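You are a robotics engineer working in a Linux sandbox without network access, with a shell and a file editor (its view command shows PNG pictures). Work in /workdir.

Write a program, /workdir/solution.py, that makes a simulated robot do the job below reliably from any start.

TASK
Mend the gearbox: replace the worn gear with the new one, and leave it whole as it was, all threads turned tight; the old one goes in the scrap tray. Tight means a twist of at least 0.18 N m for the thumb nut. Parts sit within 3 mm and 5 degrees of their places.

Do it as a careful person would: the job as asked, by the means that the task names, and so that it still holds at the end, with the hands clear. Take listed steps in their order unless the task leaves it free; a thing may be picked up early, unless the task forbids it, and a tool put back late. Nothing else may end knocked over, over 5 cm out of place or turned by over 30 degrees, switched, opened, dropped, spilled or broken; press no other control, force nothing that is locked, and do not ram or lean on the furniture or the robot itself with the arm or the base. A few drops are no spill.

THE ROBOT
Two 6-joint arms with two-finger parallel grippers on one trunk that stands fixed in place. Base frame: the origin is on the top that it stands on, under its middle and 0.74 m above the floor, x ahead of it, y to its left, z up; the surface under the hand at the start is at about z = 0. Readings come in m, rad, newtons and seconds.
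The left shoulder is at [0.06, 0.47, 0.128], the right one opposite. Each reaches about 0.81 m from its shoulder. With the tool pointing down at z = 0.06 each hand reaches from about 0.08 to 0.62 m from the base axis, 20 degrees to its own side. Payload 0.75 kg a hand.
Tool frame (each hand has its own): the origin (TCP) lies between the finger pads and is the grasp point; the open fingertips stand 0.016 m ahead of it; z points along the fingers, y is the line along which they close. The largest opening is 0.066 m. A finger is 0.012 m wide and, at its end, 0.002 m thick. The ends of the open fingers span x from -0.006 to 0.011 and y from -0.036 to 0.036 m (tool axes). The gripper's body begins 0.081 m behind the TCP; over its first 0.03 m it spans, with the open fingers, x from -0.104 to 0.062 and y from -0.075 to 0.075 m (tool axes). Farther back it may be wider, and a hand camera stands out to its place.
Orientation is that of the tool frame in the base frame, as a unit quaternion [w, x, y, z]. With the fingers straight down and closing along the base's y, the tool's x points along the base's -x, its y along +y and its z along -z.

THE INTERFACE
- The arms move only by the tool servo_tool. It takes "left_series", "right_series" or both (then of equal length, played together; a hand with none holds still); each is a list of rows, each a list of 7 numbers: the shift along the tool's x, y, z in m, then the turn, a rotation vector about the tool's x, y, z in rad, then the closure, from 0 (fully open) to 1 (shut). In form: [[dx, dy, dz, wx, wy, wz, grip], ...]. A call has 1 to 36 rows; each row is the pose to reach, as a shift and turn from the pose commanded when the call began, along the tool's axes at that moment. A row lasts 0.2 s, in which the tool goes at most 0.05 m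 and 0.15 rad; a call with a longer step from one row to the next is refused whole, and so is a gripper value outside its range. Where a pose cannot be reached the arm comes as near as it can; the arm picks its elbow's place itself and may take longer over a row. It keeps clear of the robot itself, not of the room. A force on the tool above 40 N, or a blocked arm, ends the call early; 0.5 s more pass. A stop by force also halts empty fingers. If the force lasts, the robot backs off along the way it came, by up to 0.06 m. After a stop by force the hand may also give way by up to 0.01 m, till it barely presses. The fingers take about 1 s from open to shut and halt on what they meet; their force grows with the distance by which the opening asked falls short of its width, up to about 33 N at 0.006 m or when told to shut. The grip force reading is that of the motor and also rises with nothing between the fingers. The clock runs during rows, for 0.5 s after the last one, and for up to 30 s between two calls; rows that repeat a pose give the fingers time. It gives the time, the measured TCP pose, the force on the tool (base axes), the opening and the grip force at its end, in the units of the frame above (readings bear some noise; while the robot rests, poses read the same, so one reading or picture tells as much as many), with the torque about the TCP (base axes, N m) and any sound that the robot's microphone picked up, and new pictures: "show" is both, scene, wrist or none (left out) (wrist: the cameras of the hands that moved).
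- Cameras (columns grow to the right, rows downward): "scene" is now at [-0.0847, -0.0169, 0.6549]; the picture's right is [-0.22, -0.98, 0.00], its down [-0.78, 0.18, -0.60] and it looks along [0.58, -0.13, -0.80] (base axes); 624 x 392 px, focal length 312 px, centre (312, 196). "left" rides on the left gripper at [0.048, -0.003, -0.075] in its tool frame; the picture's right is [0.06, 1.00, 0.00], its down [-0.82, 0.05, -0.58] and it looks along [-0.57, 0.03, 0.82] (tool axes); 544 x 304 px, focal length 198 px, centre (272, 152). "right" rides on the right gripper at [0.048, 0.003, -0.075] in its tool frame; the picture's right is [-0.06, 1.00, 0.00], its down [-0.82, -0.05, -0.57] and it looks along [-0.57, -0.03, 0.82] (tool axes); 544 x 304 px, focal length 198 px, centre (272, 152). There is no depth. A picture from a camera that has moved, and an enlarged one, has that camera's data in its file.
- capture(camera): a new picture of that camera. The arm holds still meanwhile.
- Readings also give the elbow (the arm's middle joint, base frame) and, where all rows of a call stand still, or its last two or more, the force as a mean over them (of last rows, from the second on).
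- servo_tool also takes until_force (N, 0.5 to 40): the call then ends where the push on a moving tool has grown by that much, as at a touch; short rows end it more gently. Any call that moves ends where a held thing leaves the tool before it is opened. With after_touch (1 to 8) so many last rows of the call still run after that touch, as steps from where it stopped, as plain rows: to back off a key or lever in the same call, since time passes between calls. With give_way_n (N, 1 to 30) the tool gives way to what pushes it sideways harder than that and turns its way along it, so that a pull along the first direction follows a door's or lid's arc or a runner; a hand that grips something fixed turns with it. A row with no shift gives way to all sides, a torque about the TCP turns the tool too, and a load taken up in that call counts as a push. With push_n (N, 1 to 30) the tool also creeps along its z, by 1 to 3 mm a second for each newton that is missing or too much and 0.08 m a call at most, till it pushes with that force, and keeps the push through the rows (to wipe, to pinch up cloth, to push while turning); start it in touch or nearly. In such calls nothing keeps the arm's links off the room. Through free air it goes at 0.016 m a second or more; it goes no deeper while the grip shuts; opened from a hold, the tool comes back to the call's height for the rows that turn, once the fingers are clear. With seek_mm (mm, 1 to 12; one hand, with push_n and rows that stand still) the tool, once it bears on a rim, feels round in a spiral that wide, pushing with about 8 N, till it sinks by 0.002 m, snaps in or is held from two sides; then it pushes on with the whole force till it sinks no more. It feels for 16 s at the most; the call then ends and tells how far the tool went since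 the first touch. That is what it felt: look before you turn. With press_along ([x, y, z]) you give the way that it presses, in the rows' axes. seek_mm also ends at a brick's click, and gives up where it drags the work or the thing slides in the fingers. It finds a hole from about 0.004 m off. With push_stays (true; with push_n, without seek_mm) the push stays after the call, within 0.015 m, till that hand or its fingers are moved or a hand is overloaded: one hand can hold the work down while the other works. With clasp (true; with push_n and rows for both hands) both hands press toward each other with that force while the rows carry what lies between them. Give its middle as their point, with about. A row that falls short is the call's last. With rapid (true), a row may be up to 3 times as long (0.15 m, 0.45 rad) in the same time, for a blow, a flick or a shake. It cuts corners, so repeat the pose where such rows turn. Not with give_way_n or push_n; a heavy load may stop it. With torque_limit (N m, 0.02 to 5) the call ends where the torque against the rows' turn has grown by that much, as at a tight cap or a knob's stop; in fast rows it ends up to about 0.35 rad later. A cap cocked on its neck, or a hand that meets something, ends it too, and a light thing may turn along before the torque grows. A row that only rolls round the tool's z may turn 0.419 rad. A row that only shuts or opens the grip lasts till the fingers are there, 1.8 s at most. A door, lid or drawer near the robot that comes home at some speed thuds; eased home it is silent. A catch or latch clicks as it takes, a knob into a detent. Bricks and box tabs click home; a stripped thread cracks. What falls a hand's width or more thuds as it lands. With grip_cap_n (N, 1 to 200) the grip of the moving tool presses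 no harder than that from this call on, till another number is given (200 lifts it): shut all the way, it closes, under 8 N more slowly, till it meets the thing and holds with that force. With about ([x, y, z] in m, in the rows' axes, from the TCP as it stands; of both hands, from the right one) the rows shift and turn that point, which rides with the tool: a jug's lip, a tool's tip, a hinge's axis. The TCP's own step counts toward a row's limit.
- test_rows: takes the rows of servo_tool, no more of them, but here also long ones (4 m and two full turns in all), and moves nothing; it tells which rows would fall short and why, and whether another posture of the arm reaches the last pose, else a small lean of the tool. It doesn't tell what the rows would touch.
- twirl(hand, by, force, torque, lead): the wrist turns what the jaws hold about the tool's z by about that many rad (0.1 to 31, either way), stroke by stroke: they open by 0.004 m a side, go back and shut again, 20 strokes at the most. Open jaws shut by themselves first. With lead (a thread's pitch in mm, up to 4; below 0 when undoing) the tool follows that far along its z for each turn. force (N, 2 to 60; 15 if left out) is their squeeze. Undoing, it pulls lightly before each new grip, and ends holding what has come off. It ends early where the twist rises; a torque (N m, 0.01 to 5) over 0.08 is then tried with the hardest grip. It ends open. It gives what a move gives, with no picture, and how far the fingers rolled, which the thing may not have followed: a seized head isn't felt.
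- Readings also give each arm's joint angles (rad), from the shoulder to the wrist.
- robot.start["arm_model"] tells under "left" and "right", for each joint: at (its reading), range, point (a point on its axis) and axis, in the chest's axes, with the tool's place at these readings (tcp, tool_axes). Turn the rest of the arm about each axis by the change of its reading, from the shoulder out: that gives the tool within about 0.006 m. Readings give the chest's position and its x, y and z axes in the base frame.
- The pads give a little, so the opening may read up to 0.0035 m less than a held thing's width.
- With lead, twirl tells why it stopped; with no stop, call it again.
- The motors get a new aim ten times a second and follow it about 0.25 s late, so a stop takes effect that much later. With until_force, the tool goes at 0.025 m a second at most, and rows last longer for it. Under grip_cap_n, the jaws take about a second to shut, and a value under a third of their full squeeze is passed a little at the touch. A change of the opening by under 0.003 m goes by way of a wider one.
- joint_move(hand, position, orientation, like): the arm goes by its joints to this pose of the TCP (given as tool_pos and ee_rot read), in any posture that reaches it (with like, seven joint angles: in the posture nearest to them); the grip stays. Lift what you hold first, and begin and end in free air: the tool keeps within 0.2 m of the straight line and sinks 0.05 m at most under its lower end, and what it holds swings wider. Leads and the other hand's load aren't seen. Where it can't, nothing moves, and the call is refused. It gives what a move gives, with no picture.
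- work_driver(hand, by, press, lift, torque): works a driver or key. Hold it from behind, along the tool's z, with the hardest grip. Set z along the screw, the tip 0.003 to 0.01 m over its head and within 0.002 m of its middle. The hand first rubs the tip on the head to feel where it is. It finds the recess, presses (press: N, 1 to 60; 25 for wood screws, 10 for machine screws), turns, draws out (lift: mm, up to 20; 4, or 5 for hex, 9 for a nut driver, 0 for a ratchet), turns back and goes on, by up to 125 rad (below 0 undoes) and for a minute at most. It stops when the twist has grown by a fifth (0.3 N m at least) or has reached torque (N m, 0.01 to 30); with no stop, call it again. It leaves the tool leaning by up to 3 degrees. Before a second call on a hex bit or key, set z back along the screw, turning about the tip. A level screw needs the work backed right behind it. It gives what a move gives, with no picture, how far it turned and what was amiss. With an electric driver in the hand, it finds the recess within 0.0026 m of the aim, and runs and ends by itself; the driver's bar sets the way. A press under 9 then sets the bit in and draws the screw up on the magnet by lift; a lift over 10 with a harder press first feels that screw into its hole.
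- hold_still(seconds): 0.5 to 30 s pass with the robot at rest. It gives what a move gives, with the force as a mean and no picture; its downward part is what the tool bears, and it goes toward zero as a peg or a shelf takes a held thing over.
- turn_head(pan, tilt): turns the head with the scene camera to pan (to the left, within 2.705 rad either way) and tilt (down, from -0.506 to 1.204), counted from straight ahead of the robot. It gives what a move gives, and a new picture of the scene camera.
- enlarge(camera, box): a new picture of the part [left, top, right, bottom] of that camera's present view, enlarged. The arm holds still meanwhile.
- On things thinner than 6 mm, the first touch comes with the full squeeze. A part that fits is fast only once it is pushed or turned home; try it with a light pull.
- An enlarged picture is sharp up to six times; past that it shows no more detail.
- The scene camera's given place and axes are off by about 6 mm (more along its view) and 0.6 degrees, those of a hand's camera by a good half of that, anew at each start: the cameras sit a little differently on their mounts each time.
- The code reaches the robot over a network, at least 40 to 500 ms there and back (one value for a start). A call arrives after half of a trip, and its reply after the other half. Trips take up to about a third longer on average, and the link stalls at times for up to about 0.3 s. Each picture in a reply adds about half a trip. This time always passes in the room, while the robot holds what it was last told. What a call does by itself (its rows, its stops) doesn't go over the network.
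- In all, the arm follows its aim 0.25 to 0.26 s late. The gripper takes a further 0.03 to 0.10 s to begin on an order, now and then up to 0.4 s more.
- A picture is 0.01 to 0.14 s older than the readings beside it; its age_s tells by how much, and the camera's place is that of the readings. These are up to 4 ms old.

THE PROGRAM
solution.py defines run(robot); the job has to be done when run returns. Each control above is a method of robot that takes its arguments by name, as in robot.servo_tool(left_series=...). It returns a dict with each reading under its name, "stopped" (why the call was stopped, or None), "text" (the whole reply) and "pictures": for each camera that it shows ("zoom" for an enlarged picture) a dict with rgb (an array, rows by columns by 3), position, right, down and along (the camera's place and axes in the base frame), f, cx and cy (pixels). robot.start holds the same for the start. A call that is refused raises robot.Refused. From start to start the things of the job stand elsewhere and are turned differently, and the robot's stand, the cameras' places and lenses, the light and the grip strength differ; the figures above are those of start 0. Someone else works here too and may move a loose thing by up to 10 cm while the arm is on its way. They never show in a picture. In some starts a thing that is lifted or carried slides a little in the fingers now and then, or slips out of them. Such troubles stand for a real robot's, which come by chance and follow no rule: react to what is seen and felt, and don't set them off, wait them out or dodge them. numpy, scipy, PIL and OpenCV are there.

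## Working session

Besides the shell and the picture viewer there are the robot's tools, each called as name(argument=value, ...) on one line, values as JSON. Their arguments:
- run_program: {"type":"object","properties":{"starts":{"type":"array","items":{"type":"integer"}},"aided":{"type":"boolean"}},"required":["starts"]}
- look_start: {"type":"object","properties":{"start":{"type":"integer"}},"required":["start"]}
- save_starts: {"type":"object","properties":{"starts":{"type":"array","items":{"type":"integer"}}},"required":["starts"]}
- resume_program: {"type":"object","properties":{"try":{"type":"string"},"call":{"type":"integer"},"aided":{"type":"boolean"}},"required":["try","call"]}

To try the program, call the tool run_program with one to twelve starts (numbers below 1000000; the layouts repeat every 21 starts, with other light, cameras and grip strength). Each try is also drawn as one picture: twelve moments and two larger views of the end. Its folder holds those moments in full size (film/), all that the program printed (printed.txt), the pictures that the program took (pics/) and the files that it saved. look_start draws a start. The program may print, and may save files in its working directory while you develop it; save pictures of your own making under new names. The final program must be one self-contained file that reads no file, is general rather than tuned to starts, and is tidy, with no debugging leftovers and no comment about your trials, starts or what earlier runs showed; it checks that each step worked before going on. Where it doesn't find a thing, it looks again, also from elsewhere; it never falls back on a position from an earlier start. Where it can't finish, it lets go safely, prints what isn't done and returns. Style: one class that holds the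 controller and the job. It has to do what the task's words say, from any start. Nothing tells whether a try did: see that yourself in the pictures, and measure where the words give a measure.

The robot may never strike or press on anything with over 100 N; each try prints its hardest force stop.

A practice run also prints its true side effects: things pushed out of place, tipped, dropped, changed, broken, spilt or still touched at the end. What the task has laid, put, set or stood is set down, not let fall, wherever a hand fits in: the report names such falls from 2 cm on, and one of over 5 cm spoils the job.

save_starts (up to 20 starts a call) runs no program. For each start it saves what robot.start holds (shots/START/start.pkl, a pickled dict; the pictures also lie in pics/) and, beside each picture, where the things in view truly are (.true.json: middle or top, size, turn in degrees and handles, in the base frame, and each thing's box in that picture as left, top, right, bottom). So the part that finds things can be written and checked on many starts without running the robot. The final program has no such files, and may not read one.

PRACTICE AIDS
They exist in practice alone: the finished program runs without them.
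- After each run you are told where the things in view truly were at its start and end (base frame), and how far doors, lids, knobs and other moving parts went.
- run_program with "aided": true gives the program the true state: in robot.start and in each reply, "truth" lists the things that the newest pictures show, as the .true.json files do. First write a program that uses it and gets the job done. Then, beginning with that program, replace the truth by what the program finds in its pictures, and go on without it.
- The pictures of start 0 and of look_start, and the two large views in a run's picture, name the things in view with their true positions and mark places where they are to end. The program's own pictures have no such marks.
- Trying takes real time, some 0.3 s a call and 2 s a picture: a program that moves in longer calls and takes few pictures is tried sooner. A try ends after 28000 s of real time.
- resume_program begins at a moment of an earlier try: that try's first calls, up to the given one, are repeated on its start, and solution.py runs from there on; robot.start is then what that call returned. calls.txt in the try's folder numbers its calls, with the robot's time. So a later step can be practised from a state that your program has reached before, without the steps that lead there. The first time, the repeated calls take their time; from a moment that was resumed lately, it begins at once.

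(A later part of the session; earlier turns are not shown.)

```bash
cd /workdir && cat src/c_eye.py src/d_survey.py
```

```text
    # ---------------------------------------------------------------- pictures

    @staticmethod
    def as_view(picture):
        axes = np.transpose([picture[key] for key in ("right", "down", "along")])
        rgb = picture["rgb"].astype(np.float32)
        return dict(rgb=rgb, f=picture["f"], centre=np.array([picture["cx"], picture["cy"]], float),
                    pose=frame(picture["position"], Rotation.from_matrix(axes).as_rotvec()),
                    tone=np.log(rgb.mean(2) + 12), fingers=[])

    def finger_shapes(self, hand):
        side = self.gap(hand) / 2 + 0.0004
        corners = np.array([(-0.0025, side, 0.016), (0.0075, side, 0.016), (0.0075, side + 0.002, 0.016),
                            (-0.0025, side + 0.002, 0.016), (-0.011, side, -0.045), (0.024, side + 0.016, -0.045),
                            (0.010, side, -0.045), (0.024, side + 0.03, -0.045), (-0.011, side + 0.03, -0.045)])
        return [apply(self.tool(hand), corners * (1, s, 1)) for s in (-1, 1)]

    def look(self, camera, points=None):
        """A new picture, enlarged to what surrounds the points if any are given."""
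        lens = self.lenses[camera]
        if camera in self.HANDS:
            lens["pose"] = self.tool(camera) @ self.arms[camera]["mount"]
        size = np.array(lens["tone"].shape[::-1])
        box = np.array([[0, 0], size])
        if points is not None:
            pixels = np.clip(project(lens, points), 0, size)
            half = size / 2 * np.clip((np.ptp(pixels, axis=0) / size).max(), 1 / 6, 1)
            middle = np.clip((pixels.min(0) + pixels.max(0)) / 2, half, size - half)
            box = np.array([middle - half, middle + half]).round()
        if np.ptp(box[:, 0]) > 0.9 * size[0]:
            view = self.as_view(self.robot.capture(camera=camera)["pictures"][camera])
        else:
            view = self.as_view(self.robot.enlarge(camera=camera, box=box.astype(int).ravel().tolist())["pictures"]["zoom"])
        return dict(view, pose=lens["pose"], fingers=self.finger_shapes(camera) if camera in self.HANDS else [])

    def surround(self, name, pose, margin):
        corners = apply(pose, np.vstack(SHAPES[name]["solids"]))
        return np.vstack([corners + margin * way for way in np.vstack([np.eye(3)[:2], -np.eye(3)[:2]])])

    @staticmethod
    def unhidden(view, bodies, margin=0.0015):
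        """A mask of the pixels that none of these bodies covers."""
        mask = np.ones(view["tone"].shape, np.uint8)
        mask[:2], mask[-2:], mask[:, :2], mask[:, -2:] = 0, 0, 0, 0
        for points in bodies:
            outline = cv2.convexHull(np.clip(project(view, points), -9000, 9000).astype(np.int32))
            rim = margin * view["f"] / norm(points - view["pose"][:3, 3], axis=1).max()
            cv2.fillConvexPoly(mask, outline, 0)
            cv2.polylines(mask, [outline], True, 0, int(2 * rim) + 1)
        return mask.astype(np.float32)

    @staticmethod
    def visible(edges, hulls, eye):
        """The edge samples that the thing's own solids leave in view. Only outlines keep their dark side."""
        points, seen = edges[:, :3], np.ones(len(edges), bool)
        for planes in hulls:
            height, slope = points @ planes[:, :3].T + planes[:, 3] + 0.0004, (eye - points) @ planes[:, :3].T
            crossing = -height / np.where(np.abs(slope) < 1e-9, 1e-9, slope)
            enter, leave = np.where(slope < 0, crossing, 0).max(1), np.where(slope >= 0, crossing, 1).min(1)
            seen &= np.maximum(enter, 0) >= leave
        edges = edges.copy()
        near_side = (np.cross(edges[:, 3:6], UP) * (eye - points)).sum(1) > 0
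        edges[near_side & (edges[:, 6] == DARK), 6] = ANY
        return edges[seen]

    @staticmethod
    def imaged(view, edges, pose):
        """The edge samples' pixels, their outward normals, and how far a step of the pose moves them that way."""
        points = apply(pose, edges[:, :3])
        pixels = project(view, points)
        along = project(view, points + 1e-5 * edges[:, 3:6] @ pose[:3, :3].T) - pixels
        normals = along[:, ::-1] * (-1, 1) / (norm(along, axis=1)[:, None] + 1e-12)
        push = np.stack([((project(view, points + 1e-6 * way) - pixels) * normals).sum(1) / 1e-6
                         for way in np.eye(3)], 1)
        return pixels, normals, np.hstack([push, np.cross(points - pose[:3, 3], push)])

    def search(self, view, mask, edges, pose, spread):
        """Tries many poses within spread of pose, from blurred to sharp, and gives the best matching one."""
        scale = view["f"] / norm(pose[:3, 3] - view["pose"][:3, 3])
        edges = edges[self.random.permutation(len(edges))[:160]]
        _, normals, slopes = self.imaged(view, edges, pose)
        effect = slopes.T @ slopes / len(edges)
        coarse = max(1.2, 0.05 * scale * norm(edges[:, :3].std(0)))
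        cells = np.sqrt(np.linalg.det(np.eye(6) + effect * np.outer(spread, spread) * (1.2 / coarse) ** 2))
        steps = self.random.uniform(-1, 1, (int(np.clip(10 * cells, 600, 30000)), 6)) * spread
        steps[0] = 0
        arms = edges[:, :3] @ pose[:3, :3].T
        for blur in np.geomspace(coarse, np.clip(0.0003 * scale, 0.8, coarse), 6)[[0, 0, 1, 2, 3, 4, 5]]:
            smooth = cv2.GaussianBlur(view["tone"], (0, 0), blur)
            field = np.dstack(np.gradient(smooth)[::-1]) * 2.5 * blur
            field *= (mask / (norm(field, axis=2) + 0.08))[..., None]
            score = []
            for batch in np.array_split(steps, len(steps) // 3000 + 1):
                turns = Rotation.from_rotvec(batch[:, 3:]).as_matrix().transpose(0, 2, 1)
                found = sample(field, project(view, arms @ turns + (pose[:3, 3] + batch[:, :3])[:, None]))
                across, strength = (found * normals).sum(2), np.hypot(found[..., 0], found[..., 1]) + 1e-6
                score.append(np.where(edges[:, 6] == DARK, across, 2 * across ** 2 / strength - strength).mean(1))
            best = steps[np.argsort(-np.concatenate(score))[:30]]
            jitter = np.linalg.cholesky(inv(effect * (2 / blur) ** 2 + np.diag((4 / spread) ** 2)))
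            steps = np.repeat(best, 30, 0) + self.random.normal(size=(900, 6)) @ jitter.T
            steps[::30] = best
        return moved(pose, best[0])

    @staticmethod
    def edge_offsets(view, edges, pixels, normals, reach, width):
        """For each sample, how far along its normal the nearest clear edge lies; NaN where there is none."""
        smooth = cv2.GaussianBlur(view["tone"], (0, 0), 0.7)
        across = np.arange(-reach - width, reach + width + 1)[None, :, None] * normals[:, None]
        tones = sum(sample(smooth, (pixels + side * normals[:, ::-1] * (1, -1))[:, None] + across)
                    for side in (-1.2, 0, 1.2)) / 3
        step = np.gradient(tones, axis=1)[:, width:-width]
        tones = cv2.GaussianBlur(tones, (0, 1), width * 0.35, sigmaY=1e-3)
        inner, middle, outer = tones[:, :-2 * width], tones[:, width:-width], tones[:, 2 * width:]
        groove = ((inner + outer) / 2 - middle - 0.25 * np.abs(inner - outer)) / 2
        clear = np.where(edges[:, 6:] == LINE, groove, np.where(edges[:, 6:] == DARK, step, np.abs(step)))
        a, b, c = clear[:, :-2], clear[:, 1:-1], clear[:, 2:]
        places = np.arange(1 - reach, reach)
        peaks = np.where((b >= c) & (b > a), b, 0)
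        pick = np.arange(len(edges)), np.argmax(np.minimum(peaks, 0.1) * np.exp(-(places / reach) ** 2) + 0.05 * peaks, 1)
        fine = np.clip(0.5 * (a - c)[pick] / np.minimum((a - 2 * b + c)[pick], -1e-9), -0.5, 0.5)
        return np.where(peaks[pick] > 0.012, places[pick[1]] + fine, np.nan)

    def match(self, view, edges, hulls, guess, spread, hidden=()):
        """Fits a thing's edges to a picture. Gives its pose and the share of the edges that were found there.

        Spread tells how far the guess may be off: sideways, in height, in tilt and in yaw."""
        spread = np.array(spread)[[0, 0, 1, 2, 2, 3]]
        mask = self.unhidden(view, [*view["fingers"], *hidden])

        def shown(pose):
            some = self.visible(edges, hulls, apply(inv(pose), view["pose"][:3, 3])) if hulls else edges
            return some[sample(mask, project(view, apply(pose, some[:, :3]))[None])[0] > 0.99] if len(some) else some

        some = shown(guess)
        if len(some) < 15:
            return guess, 0.0
        middle = np.r_[some[:, :3].mean(0), 0, 0, 0, 0]
        there, back = frame(middle[:3]), frame(-middle[:3])
        pose = self.search(view, mask, some - middle, guess @ there, spread)
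        scale = view["f"] / norm(pose[:3, 3] - view["pose"][:3, 3])
        for span in (0.0009, 0.0007, 0.0005, 0.0005, 0.0005):
            some, reach = shown(pose @ back) - middle, max(3, round(span * scale))
            if len(some) < 15:
                return guess, 0.0
            pixels, normals, slopes = self.imaged(view, some, pose)
            misses = self.edge_offsets(view, some, pixels, normals, reach, int(np.clip(0.0014 * scale, 2, 12)))
            found, soft, step = np.isfinite(misses), max(0.5, 0.2 * reach), np.zeros(6)
            slopes, misses, drift = slopes[found], misses[found], offset(pose, guess @ there)
            for _ in range(4):
                weighed = slopes.T * 0.3 / (soft * (1 + ((misses - slopes @ step) / soft) ** 2)) ** 2
                step = np.linalg.solve(weighed @ slopes + np.diag((2 / spread) ** 2),
                                       weighed @ misses - drift * (2 / spread) ** 2)
            pose = moved(pose, step)
        return pose @ back, np.sum(np.abs(misses - slopes @ step) < max(0.8, 0.0002 * scale)) / len(some)

    @staticmethod
    def best(match, spreads, good):
        """The best of the matches within ever wider spreads, up to the first one that is good."""
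        best = match(spreads[0])
        for spread in spreads[1:]:
            if best[1] < good:
                best = max(best, match(spread), key=lambda fit: fit[1] + 0.03 * (fit is best))
        return best

    def match_shape(self, view, name, guess, spread, hidden=()):
        shape = SHAPES[name]
        below = "under" in shape and self.aspect(name, guess, view) < 0
        edges = shape["under"] if below else shape["edges"] + shape.get("teeth", [])
        hulls = [faces(points) for points in shape["walls"]] if "walls" in shape else self.hulls[name]
        return self.match(view, np.vstack(edges), hulls, guess, spread, hidden)

    def calibrate(self, hand):
        """Finds where the hand's camera truly sits from where it sees the open fingertips, unless that is sure."""
        arm = self.arms[hand]
        if arm["mount_fit"] > 0.65:
            return
        self.jaws(hand, self.OPENING)
        side = self.OPENING / 2 + 0.0004
        tip = np.array([(0.0152, side + 0.0083, -0.012), (0.0075, side + 0.0016, 0.016), (0.0075, side, 0.016),
                        (-0.0025, side, 0.016), (-0.0054, side, -0.005)])
        edges = np.vstack([chain(tip[i:i + 2], 0.0012, DARK) for i in (0, 2, 3)]
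                          + [chain(tip[i:i + 2][::-1] * (1, -1, 1), 0.0012, DARK) for i in (0, 2, 3)])
        pose = self.tool(hand)
        view = self.look(hand, apply(pose, [(x, y, 0.005) for x in (-0.03, 0.03) for y in (-0.052, 0.052)]))
        view["fingers"] = []
        seen, share = self.best(lambda spread: self.match(view, edges, None, pose, spread),
                                [(reach, reach, 0.008, 0.008) for reach in (0.008, 0.011, 0.014)], 0.8)
        if share > arm["mount_fit"]:
            arm.update(mount=inv(seen) @ pose @ arm["mount"], mount_fit=share)

    # ---------------------------------------------------------------- looking over the table

    def solids(self, name, pose=None):
        return [apply(self.place[name] if pose is None else pose, points) for points in SHAPES[name]["solids"]]

    def covered(self, view, bodies, margin=0.0):
        """The cells of the table that these bodies hide in a picture."""
        return 1 - sample(self.unhidden(view, bodies, margin), project(view, GRID))

    def map_table(self, view):
        """Lays a picture onto the table's plane and adds the tints against the table, the roughness and the bare cells."""
        tone = sample(cv2.GaussianBlur(np.log(view["rgb"] + 12), (0, 0), 0.8), project(view, GRID))
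        rough = norm(np.dstack(np.gradient(tone, axis=(0, 1))), axis=2)
        tint = tone @ np.array([[1 / 3, 1, 0], [1 / 3, -1, -1], [1 / 3, 0, 1]], np.float32)
        smooth = cv2.erode(((rough < 0.04) & (tone.min(2) > 0)).astype(np.uint8), np.ones((3, 3)))
        count, labels, stats, _ = cv2.connectedComponentsWithStats(smooth)
        patches = [label for label in range(1, count) if stats[label, cv2.CC_STAT_AREA] > 1500]
        if not patches:
            raise RuntimeError("the table is not in view")
        tints = np.array([np.median(tint[labels == label], axis=0) for label in patches])
        main = np.argmax(stats[patches, cv2.CC_STAT_AREA] * np.exp(3 * tints[:, 0]))
        alike = np.all(np.abs(tints - tints[main]) < (0.35, 0.06, 0.08), axis=1)
        bare = np.isin(labels, np.array(patches)[alike]).astype(np.float32)
        weight = cv2.GaussianBlur(bare, (0, 0), 25)[..., None]
        table = (cv2.GaussianBlur(tint * bare[..., None], (0, 0), 25) + 1e-3 * tints[main]) / (weight + 1e-3)
        return dict(view, tint=tint - table, rough=rough, bare=bare)

    def table_top(self, table):
        """The cells of a map that lie within the table's outline. The leaflet is as white, but no part of it."""
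        bare = table["bare"] * (1 - self.covered(table, self.solids("leaflet") if "leaflet" in self.place else [], 0.01))
        outline = cv2.convexHull(np.argwhere(bare if bare.any() else table["bare"])[:, ::-1].astype(np.int32))
        return cv2.erode(cv2.fillConvexPoly(np.zeros_like(bare), outline, 1), np.ones((5, 5)), borderValue=0)

    def candidates(self, view, name, least=0.04):
        """The places that look most like the thing, best first. A lost one may also lie on other things."""
        shape, eye = SHAPES[name], view["pose"][:3, 3]
        low = self.place.keys() - {"trunk", "cup", "leaflet"} if name in self.lost else set()
        bodies = [points for other in self.place.keys() - low for points in self.solids(other)]
        bodies += [drum(0.12, 0, 0.13) + self.shoulder(hand) * (1, 1, 0) for hand in self.HANDS]
        scatter = np.add((0.25, 0.08, 0.08), 0.35 * np.abs(shape["tint"]))
        like = np.exp(-(((view["tint"] - shape["tint"]) / scatter) ** 2).sum(2)) * (1 - view["bare"])
        like *= 1 - self.covered(view, bodies + view["fingers"], 0.006)
        if norm(shape["tint"]) < 0.3:
            like *= np.minimum(view["rough"] / 0.15, 1)
        if name in self.lost:
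            like *= 1 - 0.6 * self.covered(view, [points for other in low for points in self.solids(other)], 0.002)
            like *= (0.4 + 0.6 * self.table_top(view)) / (1 + (norm((GRID - self.lost[name])[..., :2], axis=2) / 0.2) ** 2)
        elif shape["middle"] < 0.1:
            like *= self.table_top(view)
        size = np.sqrt(np.prod(np.ptp(np.vstack(shape["solids"])[:, :2], axis=0))) / 0.002
        score = cv2.GaussianBlur(like.astype(np.float32), (0, 0), size / 3, borderType=cv2.BORDER_CONSTANT)
        if name in self.lost:  # What reaches much farther than the thing is something else.
            bars = (np.eye(int(2 * size)), np.eye(int(2 * size))[::-1], np.ones((1, int(3 * size))), np.ones((int(3 * size), 1)))
            score -= np.max([cv2.morphologyEx(score, cv2.MORPH_OPEN, bar.astype(np.uint8)) for bar in bars], axis=0)
        least = max(least, 0.3 * score.max())
        for _ in range(4):
            row, column = np.unravel_index(score.argmax(), score.shape)
            if score[row, column] < least:
                return
            ray = GRID[row, column] + np.outer(np.arange(0.12, shape["middle"] - 1e-6, -0.001), (eye - GRID[row, column]) / eye[2])
            lands = self.distances(ray, low - {"tray"}) < shape["middle"]
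            yield ray[np.argmax(lands) if lands.any() else -1] - shape["middle"] * UP
            cv2.circle(score, (int(column), int(row)), int(size), 0, -1)

    @staticmethod
    def resting_poses(name, spot, lean):
        """Poses in which the thing may rest at a spot, leaning by this much."""
        shape = SHAPES[name]
        for way in np.arange(8 if 0 < lean < np.pi else 1) * np.pi / 4:
            for turn in np.linspace(0, shape["pitch"], int(shape["pitch"] / 0.6) + 1, endpoint=False):
                pose = frame(turn=(lean * np.cos(way), lean * np.sin(way), 0)) @ spin(turn)
                corners = apply(pose, np.vstack(shape["solids"]))
                yield shifted(pose, spot - (*apply(pose, shape["middle"] * UP)[:2], corners[:, 2].min()))

    def likeness(self, name, pose, table):
        """How well a thing at this pose agrees with a map: from 0 down, the more it hides bare table or other
        colours, or floats."""
        shape = SHAPES[name]
        bodies = [apply(pose, points) for points in shape.get("walls", shape["solids"])]
        covered = self.covered(table, bodies) - self.covered(table, []) > 0.5
        if not covered.any():
            return -1.0
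        bare = cv2.morphologyEx(table["bare"], cv2.MORPH_OPEN, np.ones((21, 21) if "walls" in shape else (1, 1)))
        tints, value = table["tint"][covered], -1.5 * bare[covered].mean()
        if name in PARTS:
            miss = np.median(tints, axis=0) - shape["tint"]
            value -= 1.5 * (max(0, norm(miss[1:]) - 0.2) + max(0, miss[0] - 0.45))
        else:
            value -= 8 * max(0, abs(np.vstack(self.solids(name, pose))[:, 2].min()) - 0.012)
        if name == "thumb nut":  # Only its underside shows brass.
            value -= 0.3 * ((np.mean(tints[:, 2] < -0.35) > 0.05) != (self.aspect(name, pose, table) < 0.2))
        return value

    @staticmethod
    def aspect(name, pose, view):
        """How squarely a thing's top faces a camera: 1 from above, 0 edge on, -1 from below."""
        way = apply(inv(pose), view["pose"][:3, 3]) - SHAPES[name]["middle"] * UP
        return way[2] / norm(way)

    def identify(self, camera, name, spot, table, leans):
        """Fits the thing, at these tilts and turned any way, to a close picture of a spot.

        Gives its pose and how well it fits; less if it is seen edge on, or is not all in the picture."""
        shape, corners = SHAPES[name], np.vstack(SHAPES[name]["solids"])
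        size = norm(corners[:, :2], axis=1).max()
        view = self.look(camera, drum(1.3 * size + 0.025, 0, corners[:, 2].max()) + spot)
        eye = view["pose"][:3, 3]
        nearer = [points for other in self.place if other != name and size < 0.1 for points in self.solids(other)
                  if norm((points.mean(0) - eye)[:2]) < norm((spot - eye)[:2]) and points[:, 2].max() > spot[2] + 0.035]

        def rated(guess, spread):
            pose, share = self.match_shape(view, name, guess, spread, nearer)
            shown = sample(self.unhidden(view, []), project(view, apply(pose, shape["edges"][0][:, :3]))[None]).mean()
            share *= min(1, shown / 0.7) * (name not in PARTS or min(1, abs(self.aspect(name, pose, view)) / 0.45))
            return pose, share + self.likeness(name, pose, table) - 0.03 * np.sum(tilt(pose) > np.array([0.12, self.TOPPLED]))

        def refined(fit):
            for narrow, turn in ((0.6, 0), (0.6, shape["pitch"] / 2), (0.2, 0)):
                spread = level * (narrow, 1, 1 + 4 * (tilt(fit[0]) > 0.12), narrow)
                fit = max(fit, rated(fit[0] @ spin(turn), spread), key=lambda fit: fit[1])
            return fit

        fits, rise = [], 0.005 + min(0.01, spot[2])
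        level = np.array([0.012 + 0.3 * size, rise, 0.03, np.clip(shape["pitch"] / 2, 0.01, 0.3)])
        for lean in leans:
            slant = min(0.35, 0.5 * np.sin(lean))
            spread = (0.007 + 0.2 * size, rise, slant, max(slant, level[3])) if slant > 0.1 else level
            fits += [rated(pose, spread) for pose in self.resting_poses(name, spot, lean)]
            if max(fit[1] for fit in fits) > 0.65:
                break
        fits.sort(key=lambda fit: -fit[1])
        return max(map(refined, fits[:1 + len(fits) // 10]), key=lambda fit: fit[1])

    def find(self, name, table, camera="scene", falls=()):
        """Looks for a thing in a map of the table and at the spots onto which it may have fallen; a lost part may
        have toppled. If it is there, notes its place and tells how well it fits."""
        self.place.pop(name, None)
        lost, leans, spots = name in self.lost, SHAPES[name].get("leans", [0]), list(self.candidates(table, name))
        trials = [(spot, leans[:2]) for spot in (*falls[:1], *spots, *falls[1:])]
        trials += [(spot, leans[2:]) for spot in (*spots[:2], *falls[1:]) if leans[2:] and (lost or name not in PARTS)]
        best = (frame(), 0.0)
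        for spot, some in trials:
            best = max(best, self.identify(camera, name, spot, table, some), key=lambda fit: fit[1])
            if best[1] > 0.55 + 0.07 * lost + 0.1 * (tilt(best[0]) > self.TOPPLED):
                break
        if best[1] < 0.4 + 0.07 * lost:
            return 0.0
        self.place[name] = best[0]
        return best[1]

    def see_table(self, pan=0.05):
        """Maps the table with the scene camera."""
        if pan == self.pan:
            return self.map_table(self.look("scene"))
        self.pan, view = pan, self.as_view(self.robot.turn_head(pan=pan, tilt=0.95)["pictures"]["scene"])
        self.lenses["scene"] = dict(view, pose=shifted(view["pose"], self.scene_shift))
        return self.map_table(self.lenses["scene"])

    def find_by_hand(self, name, point, falls=(), sides=((0, 0.04),)):
        """Looks for a thing near a point with the camera of a hand that gets there, from one side after the other
        until it is seen well. Each side is a turn about the point and a distance from it."""
        hand, fits = "left" if norm((point - self.shoulder("left"))[:2]) < 0.66 else "right", []
        self.make_way(hand)
        self.jaws(hand, self.OPENING)
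        for turn, back in sides:
            spot = apply(self.facing(hand, point * (1, 1, 0)) @ spin(turn), (back, 0, 0.1))
            spot -= max(0, norm((spot - self.shoulder(hand))[:2]) - 0.51) * self.outward(hand, spot)
            low = self.joints_for(hand, frame(spot, np.arctan2(*(spot - point)[1::-1]) * UP) @ FLIP)
            above = max((self.lifted(hand, low, height) for height in (0.14, 0.2, 0.25, 0.3)),
                        key=lambda q: min(self.clearance(hand, q), 0.015))
            self.travel(hand, self.tool(hand, above))
            self.calibrate(hand)
            fits.append((self.find(name, self.map_table(self.look(hand)), hand, falls), self.place.get(name)))
            if fits[-1][0] > 0.62:
                break
        share, pose = max(fits, key=lambda fit: fit[0])
        if share:
            self.place[name] = pose
        return share

    def locate(self, name):
        """Searches the table for a thing: with the scene camera, turned this way and that, then with the hands."""
        self.make_way()
        if any(self.find(name, self.see_table(pan)) for pan in (0.05, -0.35, 0.4)):
            return
        for bearing, reach in ((-0.7, 0.54), (-1.15, 0.54), (-0.85, 0.38), (-1.3, 0.38), (-0.95, 0.65), (-1.2, 0.7)):
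            point = self.shoulder("left") * (1, 1, 0) + reach * np.array([np.cos(bearing), np.sin(bearing), 0])
            if self.find_by_hand(name, point):
                return
        self.patience -= 4
        raise RuntimeError(f"the {name} was not found")

    def lose(self, name):
        """Notes that a thing is not where it was thought to be, and ends the present step."""
        self.lost[name], self.toothed = self.place[name][:3, 3], None
        self.fitted.pop(name, None)
        raise RuntimeError(f"the {name} is not where it was")

    def seek(self, name):
        """Finds a thing again if it is lost. A part may have rolled away, or have fallen onto the housing."""
        if name not in self.lost:
            return
        places, all_round = [(self.lost[name], ())], ((0, 0.09), (1.05, 0.11), (-1.05, 0.11))
        if name in PARTS:
            self.make_way()
            self.place.pop(name, None)
            middle, *falls = apply(self.place["housing"], [(0.025, 0, 0), *PARTS[name]["falls"]])
            places.insert(int(norm((self.lost[name] - self.seat(name)[:3, 3])[:2]) > 0.085), (middle, falls))
            spots = list(self.candidates(self.see_table(), name, 0.12))
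            places = [(spot, (), all_round) for spot in spots[:1] if spot[2] < 0.003] + places
        if not any(self.find_by_hand(name, *place) for place in places):
            self.locate(name)
            rough = self.place[name]
            self.lost[name] = apply(rough, SHAPES[name]["middle"] * UP)
            if name in PARTS and not self.find_by_hand(name, self.lost[name], (), all_round):
                self.place[name] = rough
        del self.lost[name]
        if name in PARTS and name != "cover":
            pose = inv(self.seat(name)) @ self.place[name]
            if norm(pose[:2, 3]) < 0.009 and tilt(pose) < 0.2:
                self.fitted[name] = max(0.0, pose[2, 3])
                self.set_housing(self.place["housing"])

    def find_housing(self):
        """Finds the housing roughly, then with the left hand's camera. Gives the shift between the two places."""
        name = "gearbox" if "cover" in self.fitted else "housing"
        known = {thing: self.place.pop(thing) for thing in self.place.keys() & {"housing", *self.fitted}}
        try:
            if name not in self.place:
                self.locate(name)
            pose = self.place.pop(name)
        finally:
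            self.place.update(known)
        self.set_housing(frame((*pose[:2, 3], 0), yaw(pose) * UP))
        if self.arms["left"]["mount_fit"] < 0.65:
            self.travel("left", self.stretched("left", self.place["housing"] @ frame((0.1, 0, 0.16)) @ FLIP))
            self.calibrate("left")
        self.survey_housing((0.035, 0.01, 0.08, 0.08))
        self.lost.pop("housing", None)
        return (self.place["housing"] - pose)[:3, 3] * (1, 1, 0)

    def look_again(self, *names):
        """Notes the new places of those of these things that the scene camera shows to have been moved."""
        self.make_way()
        table = self.see_table()
        for name in self.place.keys() & names - self.lost.keys():
            known = self.place[name]
            if not self.find(name, table) or norm((self.place[name] - known)[:2, 3]) < 0.02:
                self.place[name] = known

    def survey(self):
        """Finds the things on the table."""
        self.make_way()
        self.calibrate("left")
        self.place = {"trunk": frame()}
        table = self.see_table()
        for name in ("leaflet", "gearbox", "tray", "block", "cup", "new gear"):
            self.find(name, table)
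        for name in ("leaflet", "cup"):
            if name not in self.place:
                self.find(name, self.see_table(-0.35))
        if "tray" not in self.place:
            self.locate("tray")
        shift = self.find_housing()
        self.scene_shift += shift
        self.lenses["scene"]["pose"] = shifted(self.lenses["scene"]["pose"], shift)
        for name in self.place.keys() - self.fitted.keys() - {"housing", "trunk"}:
            self.place[name] = shifted(self.place[name], shift)
        if "new gear" not in self.place:
            self.locate("new gear")
```

```bash
cd /workdir && sed -n 1,370p src/e_job.py
```

```text
    # ---------------------------------------------------------------- looking with a hand

    def seat(self, name, height=0.0):
        return self.place["housing"] @ frame(PARTS[name]["seat"] + height * UP, self.turned[name] * UP)

    def set_housing(self, pose):
        self.place["housing"] = pose
        for name, height in self.fitted.items():
            self.place[name] = self.seat(name, height)

    def carried(self, hand):
        return self.tool(hand) @ self.held[hand][1]

    def load(self, hand):
        """The solids of what the hand holds, in the base frame."""
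        if hand not in self.held:
            return []
        return [apply(self.carried(hand), points) for points in PARTS[self.held[hand][0]]["solids"]]

    def level(self, hand, pose, noise=0.012):
        """Learns the arm's error from a thing seen at pose that stands level on the table. Gives its new pose."""
        before, turn = self.tool(hand), np.cross(pose[:3, 2], UP)
        self.learn_error(hand, [2, 3, 4], np.r_[-pose[2, 3], turn[:2]], (0.002, noise, noise), pose[:3, 3])
        self.trust_reading(hand)
        return self.tool(hand) @ inv(before) @ pose

    def match_housing(self, view, spread, hidden=()):
        edges, hulls = list(HOUSING["edges"]), list(self.hulls["housing"])
        for name, height in self.fitted.items():
            part, seat = PARTS[name], inv(self.place["housing"]) @ self.seat(name, height)
            edges += [placed(seat, rows) for rows in part["edges"] + part["teeth"] * (name == self.toothed)]
            hulls += [faces(points) for points in self.solids(name, seat)]
        return self.match(view, np.vstack(edges), hulls, self.place["housing"], spread, hidden)

    def see_housing(self, spread=(0.004, 0.003, 0.002, 0.04)):
        view = self.look("left", apply(self.place["housing"], prism(oblong(-0.075, 0.08, 0.042), 0.012, 0.06)))
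        pose, share = self.best(lambda spread: self.match_housing(view, spread, self.load("left")),
                                [np.multiply(spread, (wide, 1 + wide / 4, 1, 1)) for wide in (1, 1.1, 2.5)], 0.62)
        if share < 0.42:
            self.lose("housing")
        self.set_housing(pose)
        return view

    def survey_housing(self, spread=(0.012, 0.008, 0.07, 0.08)):
        """Looks at the whole housing from above and learns the arm's error there."""
        self.travel("left", self.stretched("left", self.place["housing"] @ frame((0.04, 0, 0.105)) @ FLIP))
        view = self.see_housing(spread)
        pose = self.place["housing"]
        seen = self.level("left", pose)
        self.set_housing(frame(apply(seen, 0.04 * UP) - 0.04 * UP, yaw(seen) * UP))
        view["pose"] = self.place["housing"] @ inv(pose) @ view["pose"]
        return view

    def see_fitted(self, name, view):
        """Measures the height and the turn of a part in the housing. Gives its pose relative to its seat."""
        guess = self.seat(name, self.fitted[name] + 0.002)
        spread = (0.002, 0.012, 0.02, 0.08 if name == "cover" else PARTS[name]["pitch"] / 2)
        pose, share = self.best(lambda spread: self.match_shape(view, name, guess, spread), [spread] * 2, 0.6)
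        if share < 0.35:
            self.lose(name)
        pose = inv(self.seat(name)) @ pose
        self.fitted[name] = pose[2, 3] * (pose[2, 3] > 0.002)
        self.turned[name] += yaw(pose) * (name != "cover")
        self.toothed = name if "gear" in name else None
        self.set_housing(self.place["housing"])
        return pose

    def see_part(self, hand, name, spread):
        """Measures a loose part. A toppled one that is seen edge on shows too little, and stays as it was noted."""
        view = self.look(hand, self.surround(name, self.place[name], 0.006 + spread[0]))
        if tilt(self.place[name]) > self.TOPPLED and abs(self.aspect(name, self.place[name], view)) < 0.5:
            return
        pose, share = self.best(lambda spread: self.match_shape(view, name, self.place[name], spread),
                                [np.multiply(spread, wide) for wide in (1, 1.1, 1.6)], 0.65)
        if share < 0.42 or np.vstack(self.solids(name, pose))[:, 2].min() < -0.016:
            self.lose(name)
        self.place[name] = pose

    def see_tray(self, hand):
        view = self.look(hand)
        pose, share = self.best(lambda spread: self.match_shape(view, "tray", self.place["tray"], spread, self.load(hand)),
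                                [np.multiply((0.025, 0.012, 0.1, 0.1), wide) for wide in (0.6, 1, 1.4)], 0.6)
        if share < 0.35:
            self.lose("tray")
        self.place["tray"] = frame((*pose[:2, 3], 0), yaw(pose) * UP)

    def feel_grasp(self, hand):
        if not self.holds(hand):
            raise RuntimeError(f"the {self.held[hand][0]} has left the fingers")

    def see_grasp(self, hand):
        """Measures how the held part sits in the fingers. Tells whether it could be seen."""
        self.feel_grasp(hand)
        name, guess = self.held[hand][0], self.carried(hand)
        if tilt(FLIP @ self.held[hand][1]) > 1.0:
            return False
        view = self.look(hand, self.surround(name, guess, 0.005))
        pose, share = self.best(lambda spread: self.match_shape(view, name, guess, spread),
                                [(0.003, 0.005, 0.04, 0.14), (0.005, 0.007, 0.12, 0.14), (0.01, 0.01, 0.35, 0.14)], 0.74)
        if share > 0.4:
            self.held[hand] = name, inv(self.tool(hand)) @ pose
        return share > 0.4

    # ---------------------------------------------------------------- picking and placing

    def grip_for(self, name, pose):
        """The tool's place in the part's frame and the width for gripping it: by its top, or its rim if it has toppled."""
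        part = PARTS[name]
        if tilt(pose) > self.TOPPLED:
            return (-self.PADS[0, 3], 0, part["rim"][0]), part["rim"][1]
        return np.multiply(part["hold"], (-1, 0, 1)), part["width"]

    def grasp_pose(self, hand, name, pose, roll=0.0):
        """The tool's pose for gripping a part, as near to its axis as the table and the reach allow; or None."""
        toward = self.place["housing"] if name in self.fitted else self.facing(hand, pose[:3, 3])
        turn = roll + (np.arctan2(pose[2, 1], pose[2, 0]) if tilt(pose) > self.TOPPLED else yaw(inv(pose) @ toward))
        if name in ("cover", "thumb nut"):
            turn -= wrap(turn, PARTS[name]["pitch"])
        pads = pose @ spin(turn) @ frame(self.grip_for(name, pose)[0]) @ FLIP @ self.PADS
        floor = np.vstack(self.solids(name, pose))[:, 2].min()
        for lean in sorted(np.arange(-2.7, 2.7, 0.05), key=abs):
            tool = pads @ frame(turn=(0, lean, 0)) @ inv(self.PADS)
            tool = shifted(tool, max(0, floor + 0.002 - apply(tool, [(-0.003, 0, 0.016), (0.008, 0, 0.016)])[:, 2].min()) * UP)
            if (tilt(tool @ FLIP) < 0.86 and apply(tool, prism(oblong(-0.104, 0.062, 0.06), -0.081, -0.11))[:, 2].min() > 0.014
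                    and all(self.reaches(hand, shifted(tool, 0.03 * way + 0.003 * self.outward(hand, tool[:3, 3])))
                            for way in (UP, -tool[:3, 2]))):
                return tool
        return None

    def best_grasp(self, hand, name):
        """The tool's pose, relative to a part, that grips it with room round the hand and with little roll and lean."""
        pose, options = self.place[name], []
        for roll in np.linspace(0, 2 * np.pi, 1 if name in self.fitted else 2 if name == "cover" else 12, endpoint=False):
            tool = self.grasp_pose(hand, name, pose, roll)
            if tool is not None:
                cost = 0.002 * abs(yaw(inv(self.facing(hand, tool[:3, 3])) @ tool)) + 0.02 * tilt(inv(pose) @ tool @ FLIP)
                cost += 0.05 * abs(tool[2, 1]) * (tilt(pose) > self.TOPPLED)
                cost += 0.012 * sum(norm(offset(tool, other) * (25, 25, 25, 1, 1, 1)) < 0.7 for other in self.missed)
                room = min(0.015, *(self.clearance(hand, self.joints_for(hand, tool @ frame(back)), [name])
                                    for back in ((0, 0, 0), (0.01, 0, -0.05))))
                options.append((room - cost, inv(pose) @ tool))
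        if not options:
            raise RuntimeError(f"the {name} is out of reach")
        return max(options, key=lambda option: option[0])[1]

    def approach(self, hand, name, back):
        """Goes to a point behind the best grip for a part. Gives that grip, which counts as missed until it has worked."""
        grasp = self.best_grasp(hand, name)
        self.missed.append(self.place[name] @ grasp)
        self.travel(hand, self.place[name] @ grasp @ frame(back))
        return grasp

    def pick(self, hand, name):
        """Grips a part that lies somewhere or sits in the housing, and lifts it free."""
        self.make_way(hand)
        fitted, width = name in self.fitted, self.grip_for(name, self.place[name])[1]
        self.jaws(hand, width + 0.024)
        if fitted:
            self.see_fitted(name, self.survey_housing())
        elif tilt(self.place[name]) < self.TOPPLED:
            self.approach(hand, name, (0.035 if name == "cover" else 0.01, 0, -0.05))
            self.missed.pop()
            self.calibrate(hand)
            self.see_part(hand, name, (0.018, 0.012, 0.1, 0.14))
            width = self.grip_for(name, self.place[name])[1]
            self.jaws(hand, width + 0.024)
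        grasp = self.approach(hand, name, (0, 0, -0.02))
        wide, narrow = (0.004, 0.003, 0.03, 0.06), (0.002, 0.002, 0.02, 0.04)
        over = [(0.02, wide)] * 2 if name == "cover" else []  # The cover leaves the fingers little room.
        for back, spread in over + [(0, wide), (0, narrow)]:
            if fitted:
                self.see_housing()
            else:
                self.see_part(hand, name, spread)
            self.settle(hand, self.place[name] @ grasp @ frame(-back * UP))
        if not self.grip(hand, width, 28):
            self.lose(name)
        self.missed.clear()
        self.fitted.pop(name, None)
        grasp, corners = inv(self.tool(hand)) @ self.place[name], np.vstack(self.solids(name))
        self.held[hand] = name, shifted(grasp, (0, -apply(grasp, PARTS[name]["middle"] * UP)[1], 0))
        del self.place[name]
        on_housing = self.distances(corners, ["housing"]).min() < 0.012 or fitted
        self.rise(hand, max(0.02, 0.084 - corners[:, 2].min()) if on_housing else 0.03, 0.008)
        self.feel_grasp(hand)

    def release(self, hand, lift=0.03):
        self.place[self.held[hand][0]] = self.carried(hand)
        del self.held[hand]
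        self.jaws(hand, self.arms[hand]["width"] + 0.016)
        self.rise(hand, lift, 0.012)

    def set_down(self, hand, goal):
        """Lowers the tool to goal and on until the held part rests on something, and lets it go."""
        for depth in np.arange(0.006, 0.035, 0.005):
            self.slide(hand, shifted(goal, -depth * UP), 0.006, touch=True)
            self.feel_grasp(hand)
            if self.tool(hand)[2, 3] - (goal[2, 3] - depth) > 0.005:
                return self.release(hand, 0.035)
        raise RuntimeError("no support was felt")

    def rest(self, name, floor=0.0):
        """Notes that a part that was let go has come to rest upright."""
        pose, middle = self.place[name], PARTS[name]["middle"] * UP
        way = np.cross(pose[:3, 2], UP)
        level = moved(pose, np.r_[0, 0, 0, way / (norm(way) + 1e-9) * tilt(pose)])
        self.place[name] = shifted(level, apply(pose, middle) - apply(level, middle))
        self.place[name][2, 3] = floor

    def standing(self, hand, spot):
        """The tool's pose that sets the held part on the table, as nearly upright as the hand can lean."""
        name, grasp = self.held[hand]
        lean = np.clip(np.arctan2(grasp[0, 2], -grasp[2, 2]), -0.85, 0.62)
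        tool = self.facing(hand, spot) @ FLIP @ frame(turn=(0, lean, 0))
        corners = np.vstack(self.solids(name, tool @ grasp))
        return shifted(tool, spot - (*corners.mean(0)[:2], corners[:, 2].min()))

    def free_spots(self, hand, name):
        """The spots in a hand's reach at which the table is bare for a part, best first: near the housing,
        so far from the edge that a slipping part would not roll off, and not where parts are passed to the other hand."""
        table = self.see_table()
        room, inside = depth_in(table["bare"]), depth_in(self.table_top(table))
        reach, shared = (norm((GRID - self.shoulder(side))[..., :2], axis=2) for side in (hand, self.other(hand)))
        cost = norm(GRID - self.place["housing"][:3, 3], axis=2) + 0.1 * (shared < 0.57)
        cost += 3 * np.maximum(0, (0.07 if name == "cover" else 0.13) - inside)
        free = ((room > 0.036) & (reach > 0.24) & (reach < 0.56))[::7, ::7]
        for spot in GRID[::7, ::7][free][np.argsort(cost[::7, ::7][free])]:
            if room[cells_at(np.vstack(self.solids(name, self.facing(hand, spot))))].min() > 0.012:
                yield spot

    def hand_room(self, hand, name, spot):
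        """How well a hand gets at a part that stands at a spot."""
        goal = self.grasp_pose(hand, name, self.facing(hand, spot * (1, 1, 0)))
        if goal is None:
            return -1.0
        room = min(self.clearance(hand, self.joints_for(hand, goal @ frame(back)), [name], False)
                   for back in ((0, 0, 0), (0.01, 0, -0.05)))
        return min(room, 0.035) - 0.02 * tilt(goal @ FLIP)

    def other(self, hand):
        return self.HANDS[hand == "left"]

    def park(self, hand):
        """Stands the held part on the table; one that the other hand will need, where that takes it best."""
        name, options = self.held[hand][0], []
        relay = hand == "right" or name == "worn gear"
        for spot in self.free_spots(hand, name):
            goal = self.standing(hand, spot)
            if self.reaches(hand, shifted(goal, 0.05 * UP)):
                room = min(self.clearance(hand, self.joints_for(hand, goal)), 0.019)
                if room > 0:
                    options.append((min(room + 0.015, self.hand_room(self.other(hand), name, spot)) if relay else room, spot))
                if room > 0.018 and not relay:
                    break
        if not options:
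            raise RuntimeError(f"there is no room on the table for the {name}")
        _, spot = max(options, key=lambda option: option[0])
        for height in (0.09, 0.015) if "housing" in self.lost else (0.015,):
            self.travel(hand, shifted(self.standing(hand, spot), height * UP))
        self.see_grasp(hand)
        self.set_down(hand, self.standing(hand, spot))
        if tilt(self.place[name]) > 0.2:
            self.lost[name] = spot
        self.rest(name)

    def tray_pose(self, hand, grasp=FLIP @ frame(np.multiply(GEAR["hold"], (1, 0, -1)))):
        """The tool's pose that lays a gear into the tray with most room round the arm, and that room."""
        tray, options = self.place["tray"][:3, 3], [(-1.0, None)]
        corners = apply(grasp, np.vstack(GEAR["solids"]))
        for lean in np.arange(0, 1.0, 0.08):
            for back in (0, 0.012):
                pose = self.leaned(hand, self.facing(hand, tray) @ FLIP, lean)
                middle = tray - back * self.outward(hand, tray) - apply(pose @ grasp, 0.005 * UP)
                pose = shifted(pose, (*middle[:2], 0.004 - apply(pose, corners)[:, 2].min()))
                if self.reaches(hand, shifted(pose, 0.04 * UP)) and tilt(pose @ grasp) < 0.75:
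                    room = min(self.clearance(hand, self.joints_for(hand, shifted(pose, height * UP)), ["tray"], False)
                               for height in (0, 0.04))
                    options.append((min(room, 0.03) - 0.01 * tilt(pose @ grasp) - 0.2 * back, pose))
        return max(options, key=lambda option: option[0])

    def lay_in_tray(self, hand, name):
        for seen in (False, True):
            room, goal = self.tray_pose(hand, self.held[hand][1])
            if room < -0.012:
                raise RuntimeError("the tray is out of reach")
            self.travel(hand, shifted(goal, 0.04 * UP))
            self.see_grasp(hand)
            if not seen:
                self.see_tray(hand)
        self.set_down(hand, goal)
        self.rest(name, 0.003)

    def in_tray(self, name):
        middle = apply(inv(self.place["tray"]) @ self.place[name], 0.005 * UP)
        return np.all(np.abs(middle) < (0.045, 0.035, 0.028))

    # ---------------------------------------------------------------- moving the housing

    def in_reach(self, housing, spare=0.003):
        """Tells whether the left hand can work on the housing from straight above."""
        return self.reaches("left", shifted(housing @ frame(0.132 * UP) @ FLIP, spare * self.outward("left", housing[:3, 3])))

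    def slide_way(self, goal):
        """The housing's poses on its way to goal: it swivels where it is farthest off, and else goes along its length."""
        far, near = sorted((self.place["housing"], goal), key=lambda pose: -norm(pose[:3, 3] - self.shoulder("left")))
        along = (inv(self.SWIVEL) @ inv(near) @ far @ self.SWIVEL)[0, 3]
        return [self.place["housing"], near @ frame((along, 0, 0)), goal]

    def working_place(self):
        """A place in reach to which the housing slides on a short way, clear of things and of the table's edge."""
        self.make_way()
        inside, options = depth_in(self.table_top(self.see_table())), []
        outline = np.vstack([loop(oblong(-0.155, 0.072, 0.036), 0.004, 0.008),
                             loop(oblong(-0.064, 0.064, 0.029), 0.058, 0.008)])[:, :3]
        for turn in np.arange(-0.8, 0.81, 0.04):
            turned = self.place["housing"] @ self.SWIVEL @ spin(turn) @ inv(self.SWIVEL)
            for length in sorted(np.arange(-0.2, 0.2, 0.003), key=abs):
                goal = turned @ frame((length, 0, 0))
                if self.in_reach(goal, 0.008):
                    swept = np.vstack([apply(pose, outline) for pose in np.linspace(turned, goal, 8)])
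                    room = self.distances(swept, self.place.keys() - {"housing", *self.fitted}).min()
                    brink = max(0, 0.12 - inside[cells_at(goal[:3, 3:].T)][0])
                    if room > 0 and inside[cells_at(swept)].mean() > 0.03:
                        options.append((min(room, 0.025) - 0.1 * abs(length) - 0.01 * abs(turn) - 0.3 * brink, goal))
                    break
        if not options:
            raise RuntimeError("there is no room to slide the gearbox into reach")
        return max(options, key=lambda option: option[0])[1]

    def drag(self, goal):
        """Takes the loaded left hand over the table to goal in short steps, aiming past each by as much as the soft arm lags."""
        start, lead = self.tool("left"), np.zeros(3)
        way = offset(goal, start) * (1, 1, 0, 0, 0, 1)
        for share in [*np.linspace(0, 1, int(norm(way[:2]) / 0.015) + 2)[1:], 1, 1]:
            if norm(offset(goal, self.tool("left")) * (1, 1, 0, 0, 0, 0.1)) < 0.004:
                return
            step = moved(start, share * way)
            if not self.slide("left", shifted(step, lead), 0.01, touch=True):
                return
            lead += (step - self.tool("left"))[:3, 3] * (0.8, 0.8, 0)
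            lead *= min(1, 0.045 / (norm(lead) + 1e-9))

    def move_housing(self, goal):
        """Grips the closed gearbox by the near end of its cover and slides it over the table."""
        self.jaws("left", self.OPENING)
        self.survey_housing()
        for lean in np.arange(0, 0.7, 0.05):
            grip = frame((0.045, 0, 0.056)) @ FLIP @ self.PADS @ frame(turn=(0, -lean, 0)) @ inv(self.PADS)
            if all(self.reaches("left", shifted(pose @ grip, 0.06 * UP)) for pose in self.slide_way(goal)):
                break
        self.travel("left", shifted(self.place["housing"] @ grip, 0.025 * UP))
        for height in (0.025, 0.025, 0, 0):
            self.see_housing()
            self.settle("left", shifted(self.place["housing"] @ grip, height * UP))
        if not self.grip("left", PARTS["cover"]["width"], 25):
            raise RuntimeError("the fingers missed the gearbox")
        start, corner, _ = self.slide_way(goal)
        grip = inv(start) @ self.tool("left")
        for pose in (corner, goal):
            self.drag(pose @ grip)
        end = self.tool("left") @ inv(grip)
        self.set_housing(frame((*end[:2, 3], 0), yaw(end) * UP))
        self.jaws("left", self.OPENING)
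        self.rise("left", 0.035, 0.012)
        try:
            self.survey_housing((0.012, 0.008, 0.07, 0.2))
        finally:
            self.pulled = self.place["housing"] @ inv(start) @ self.pulled
```

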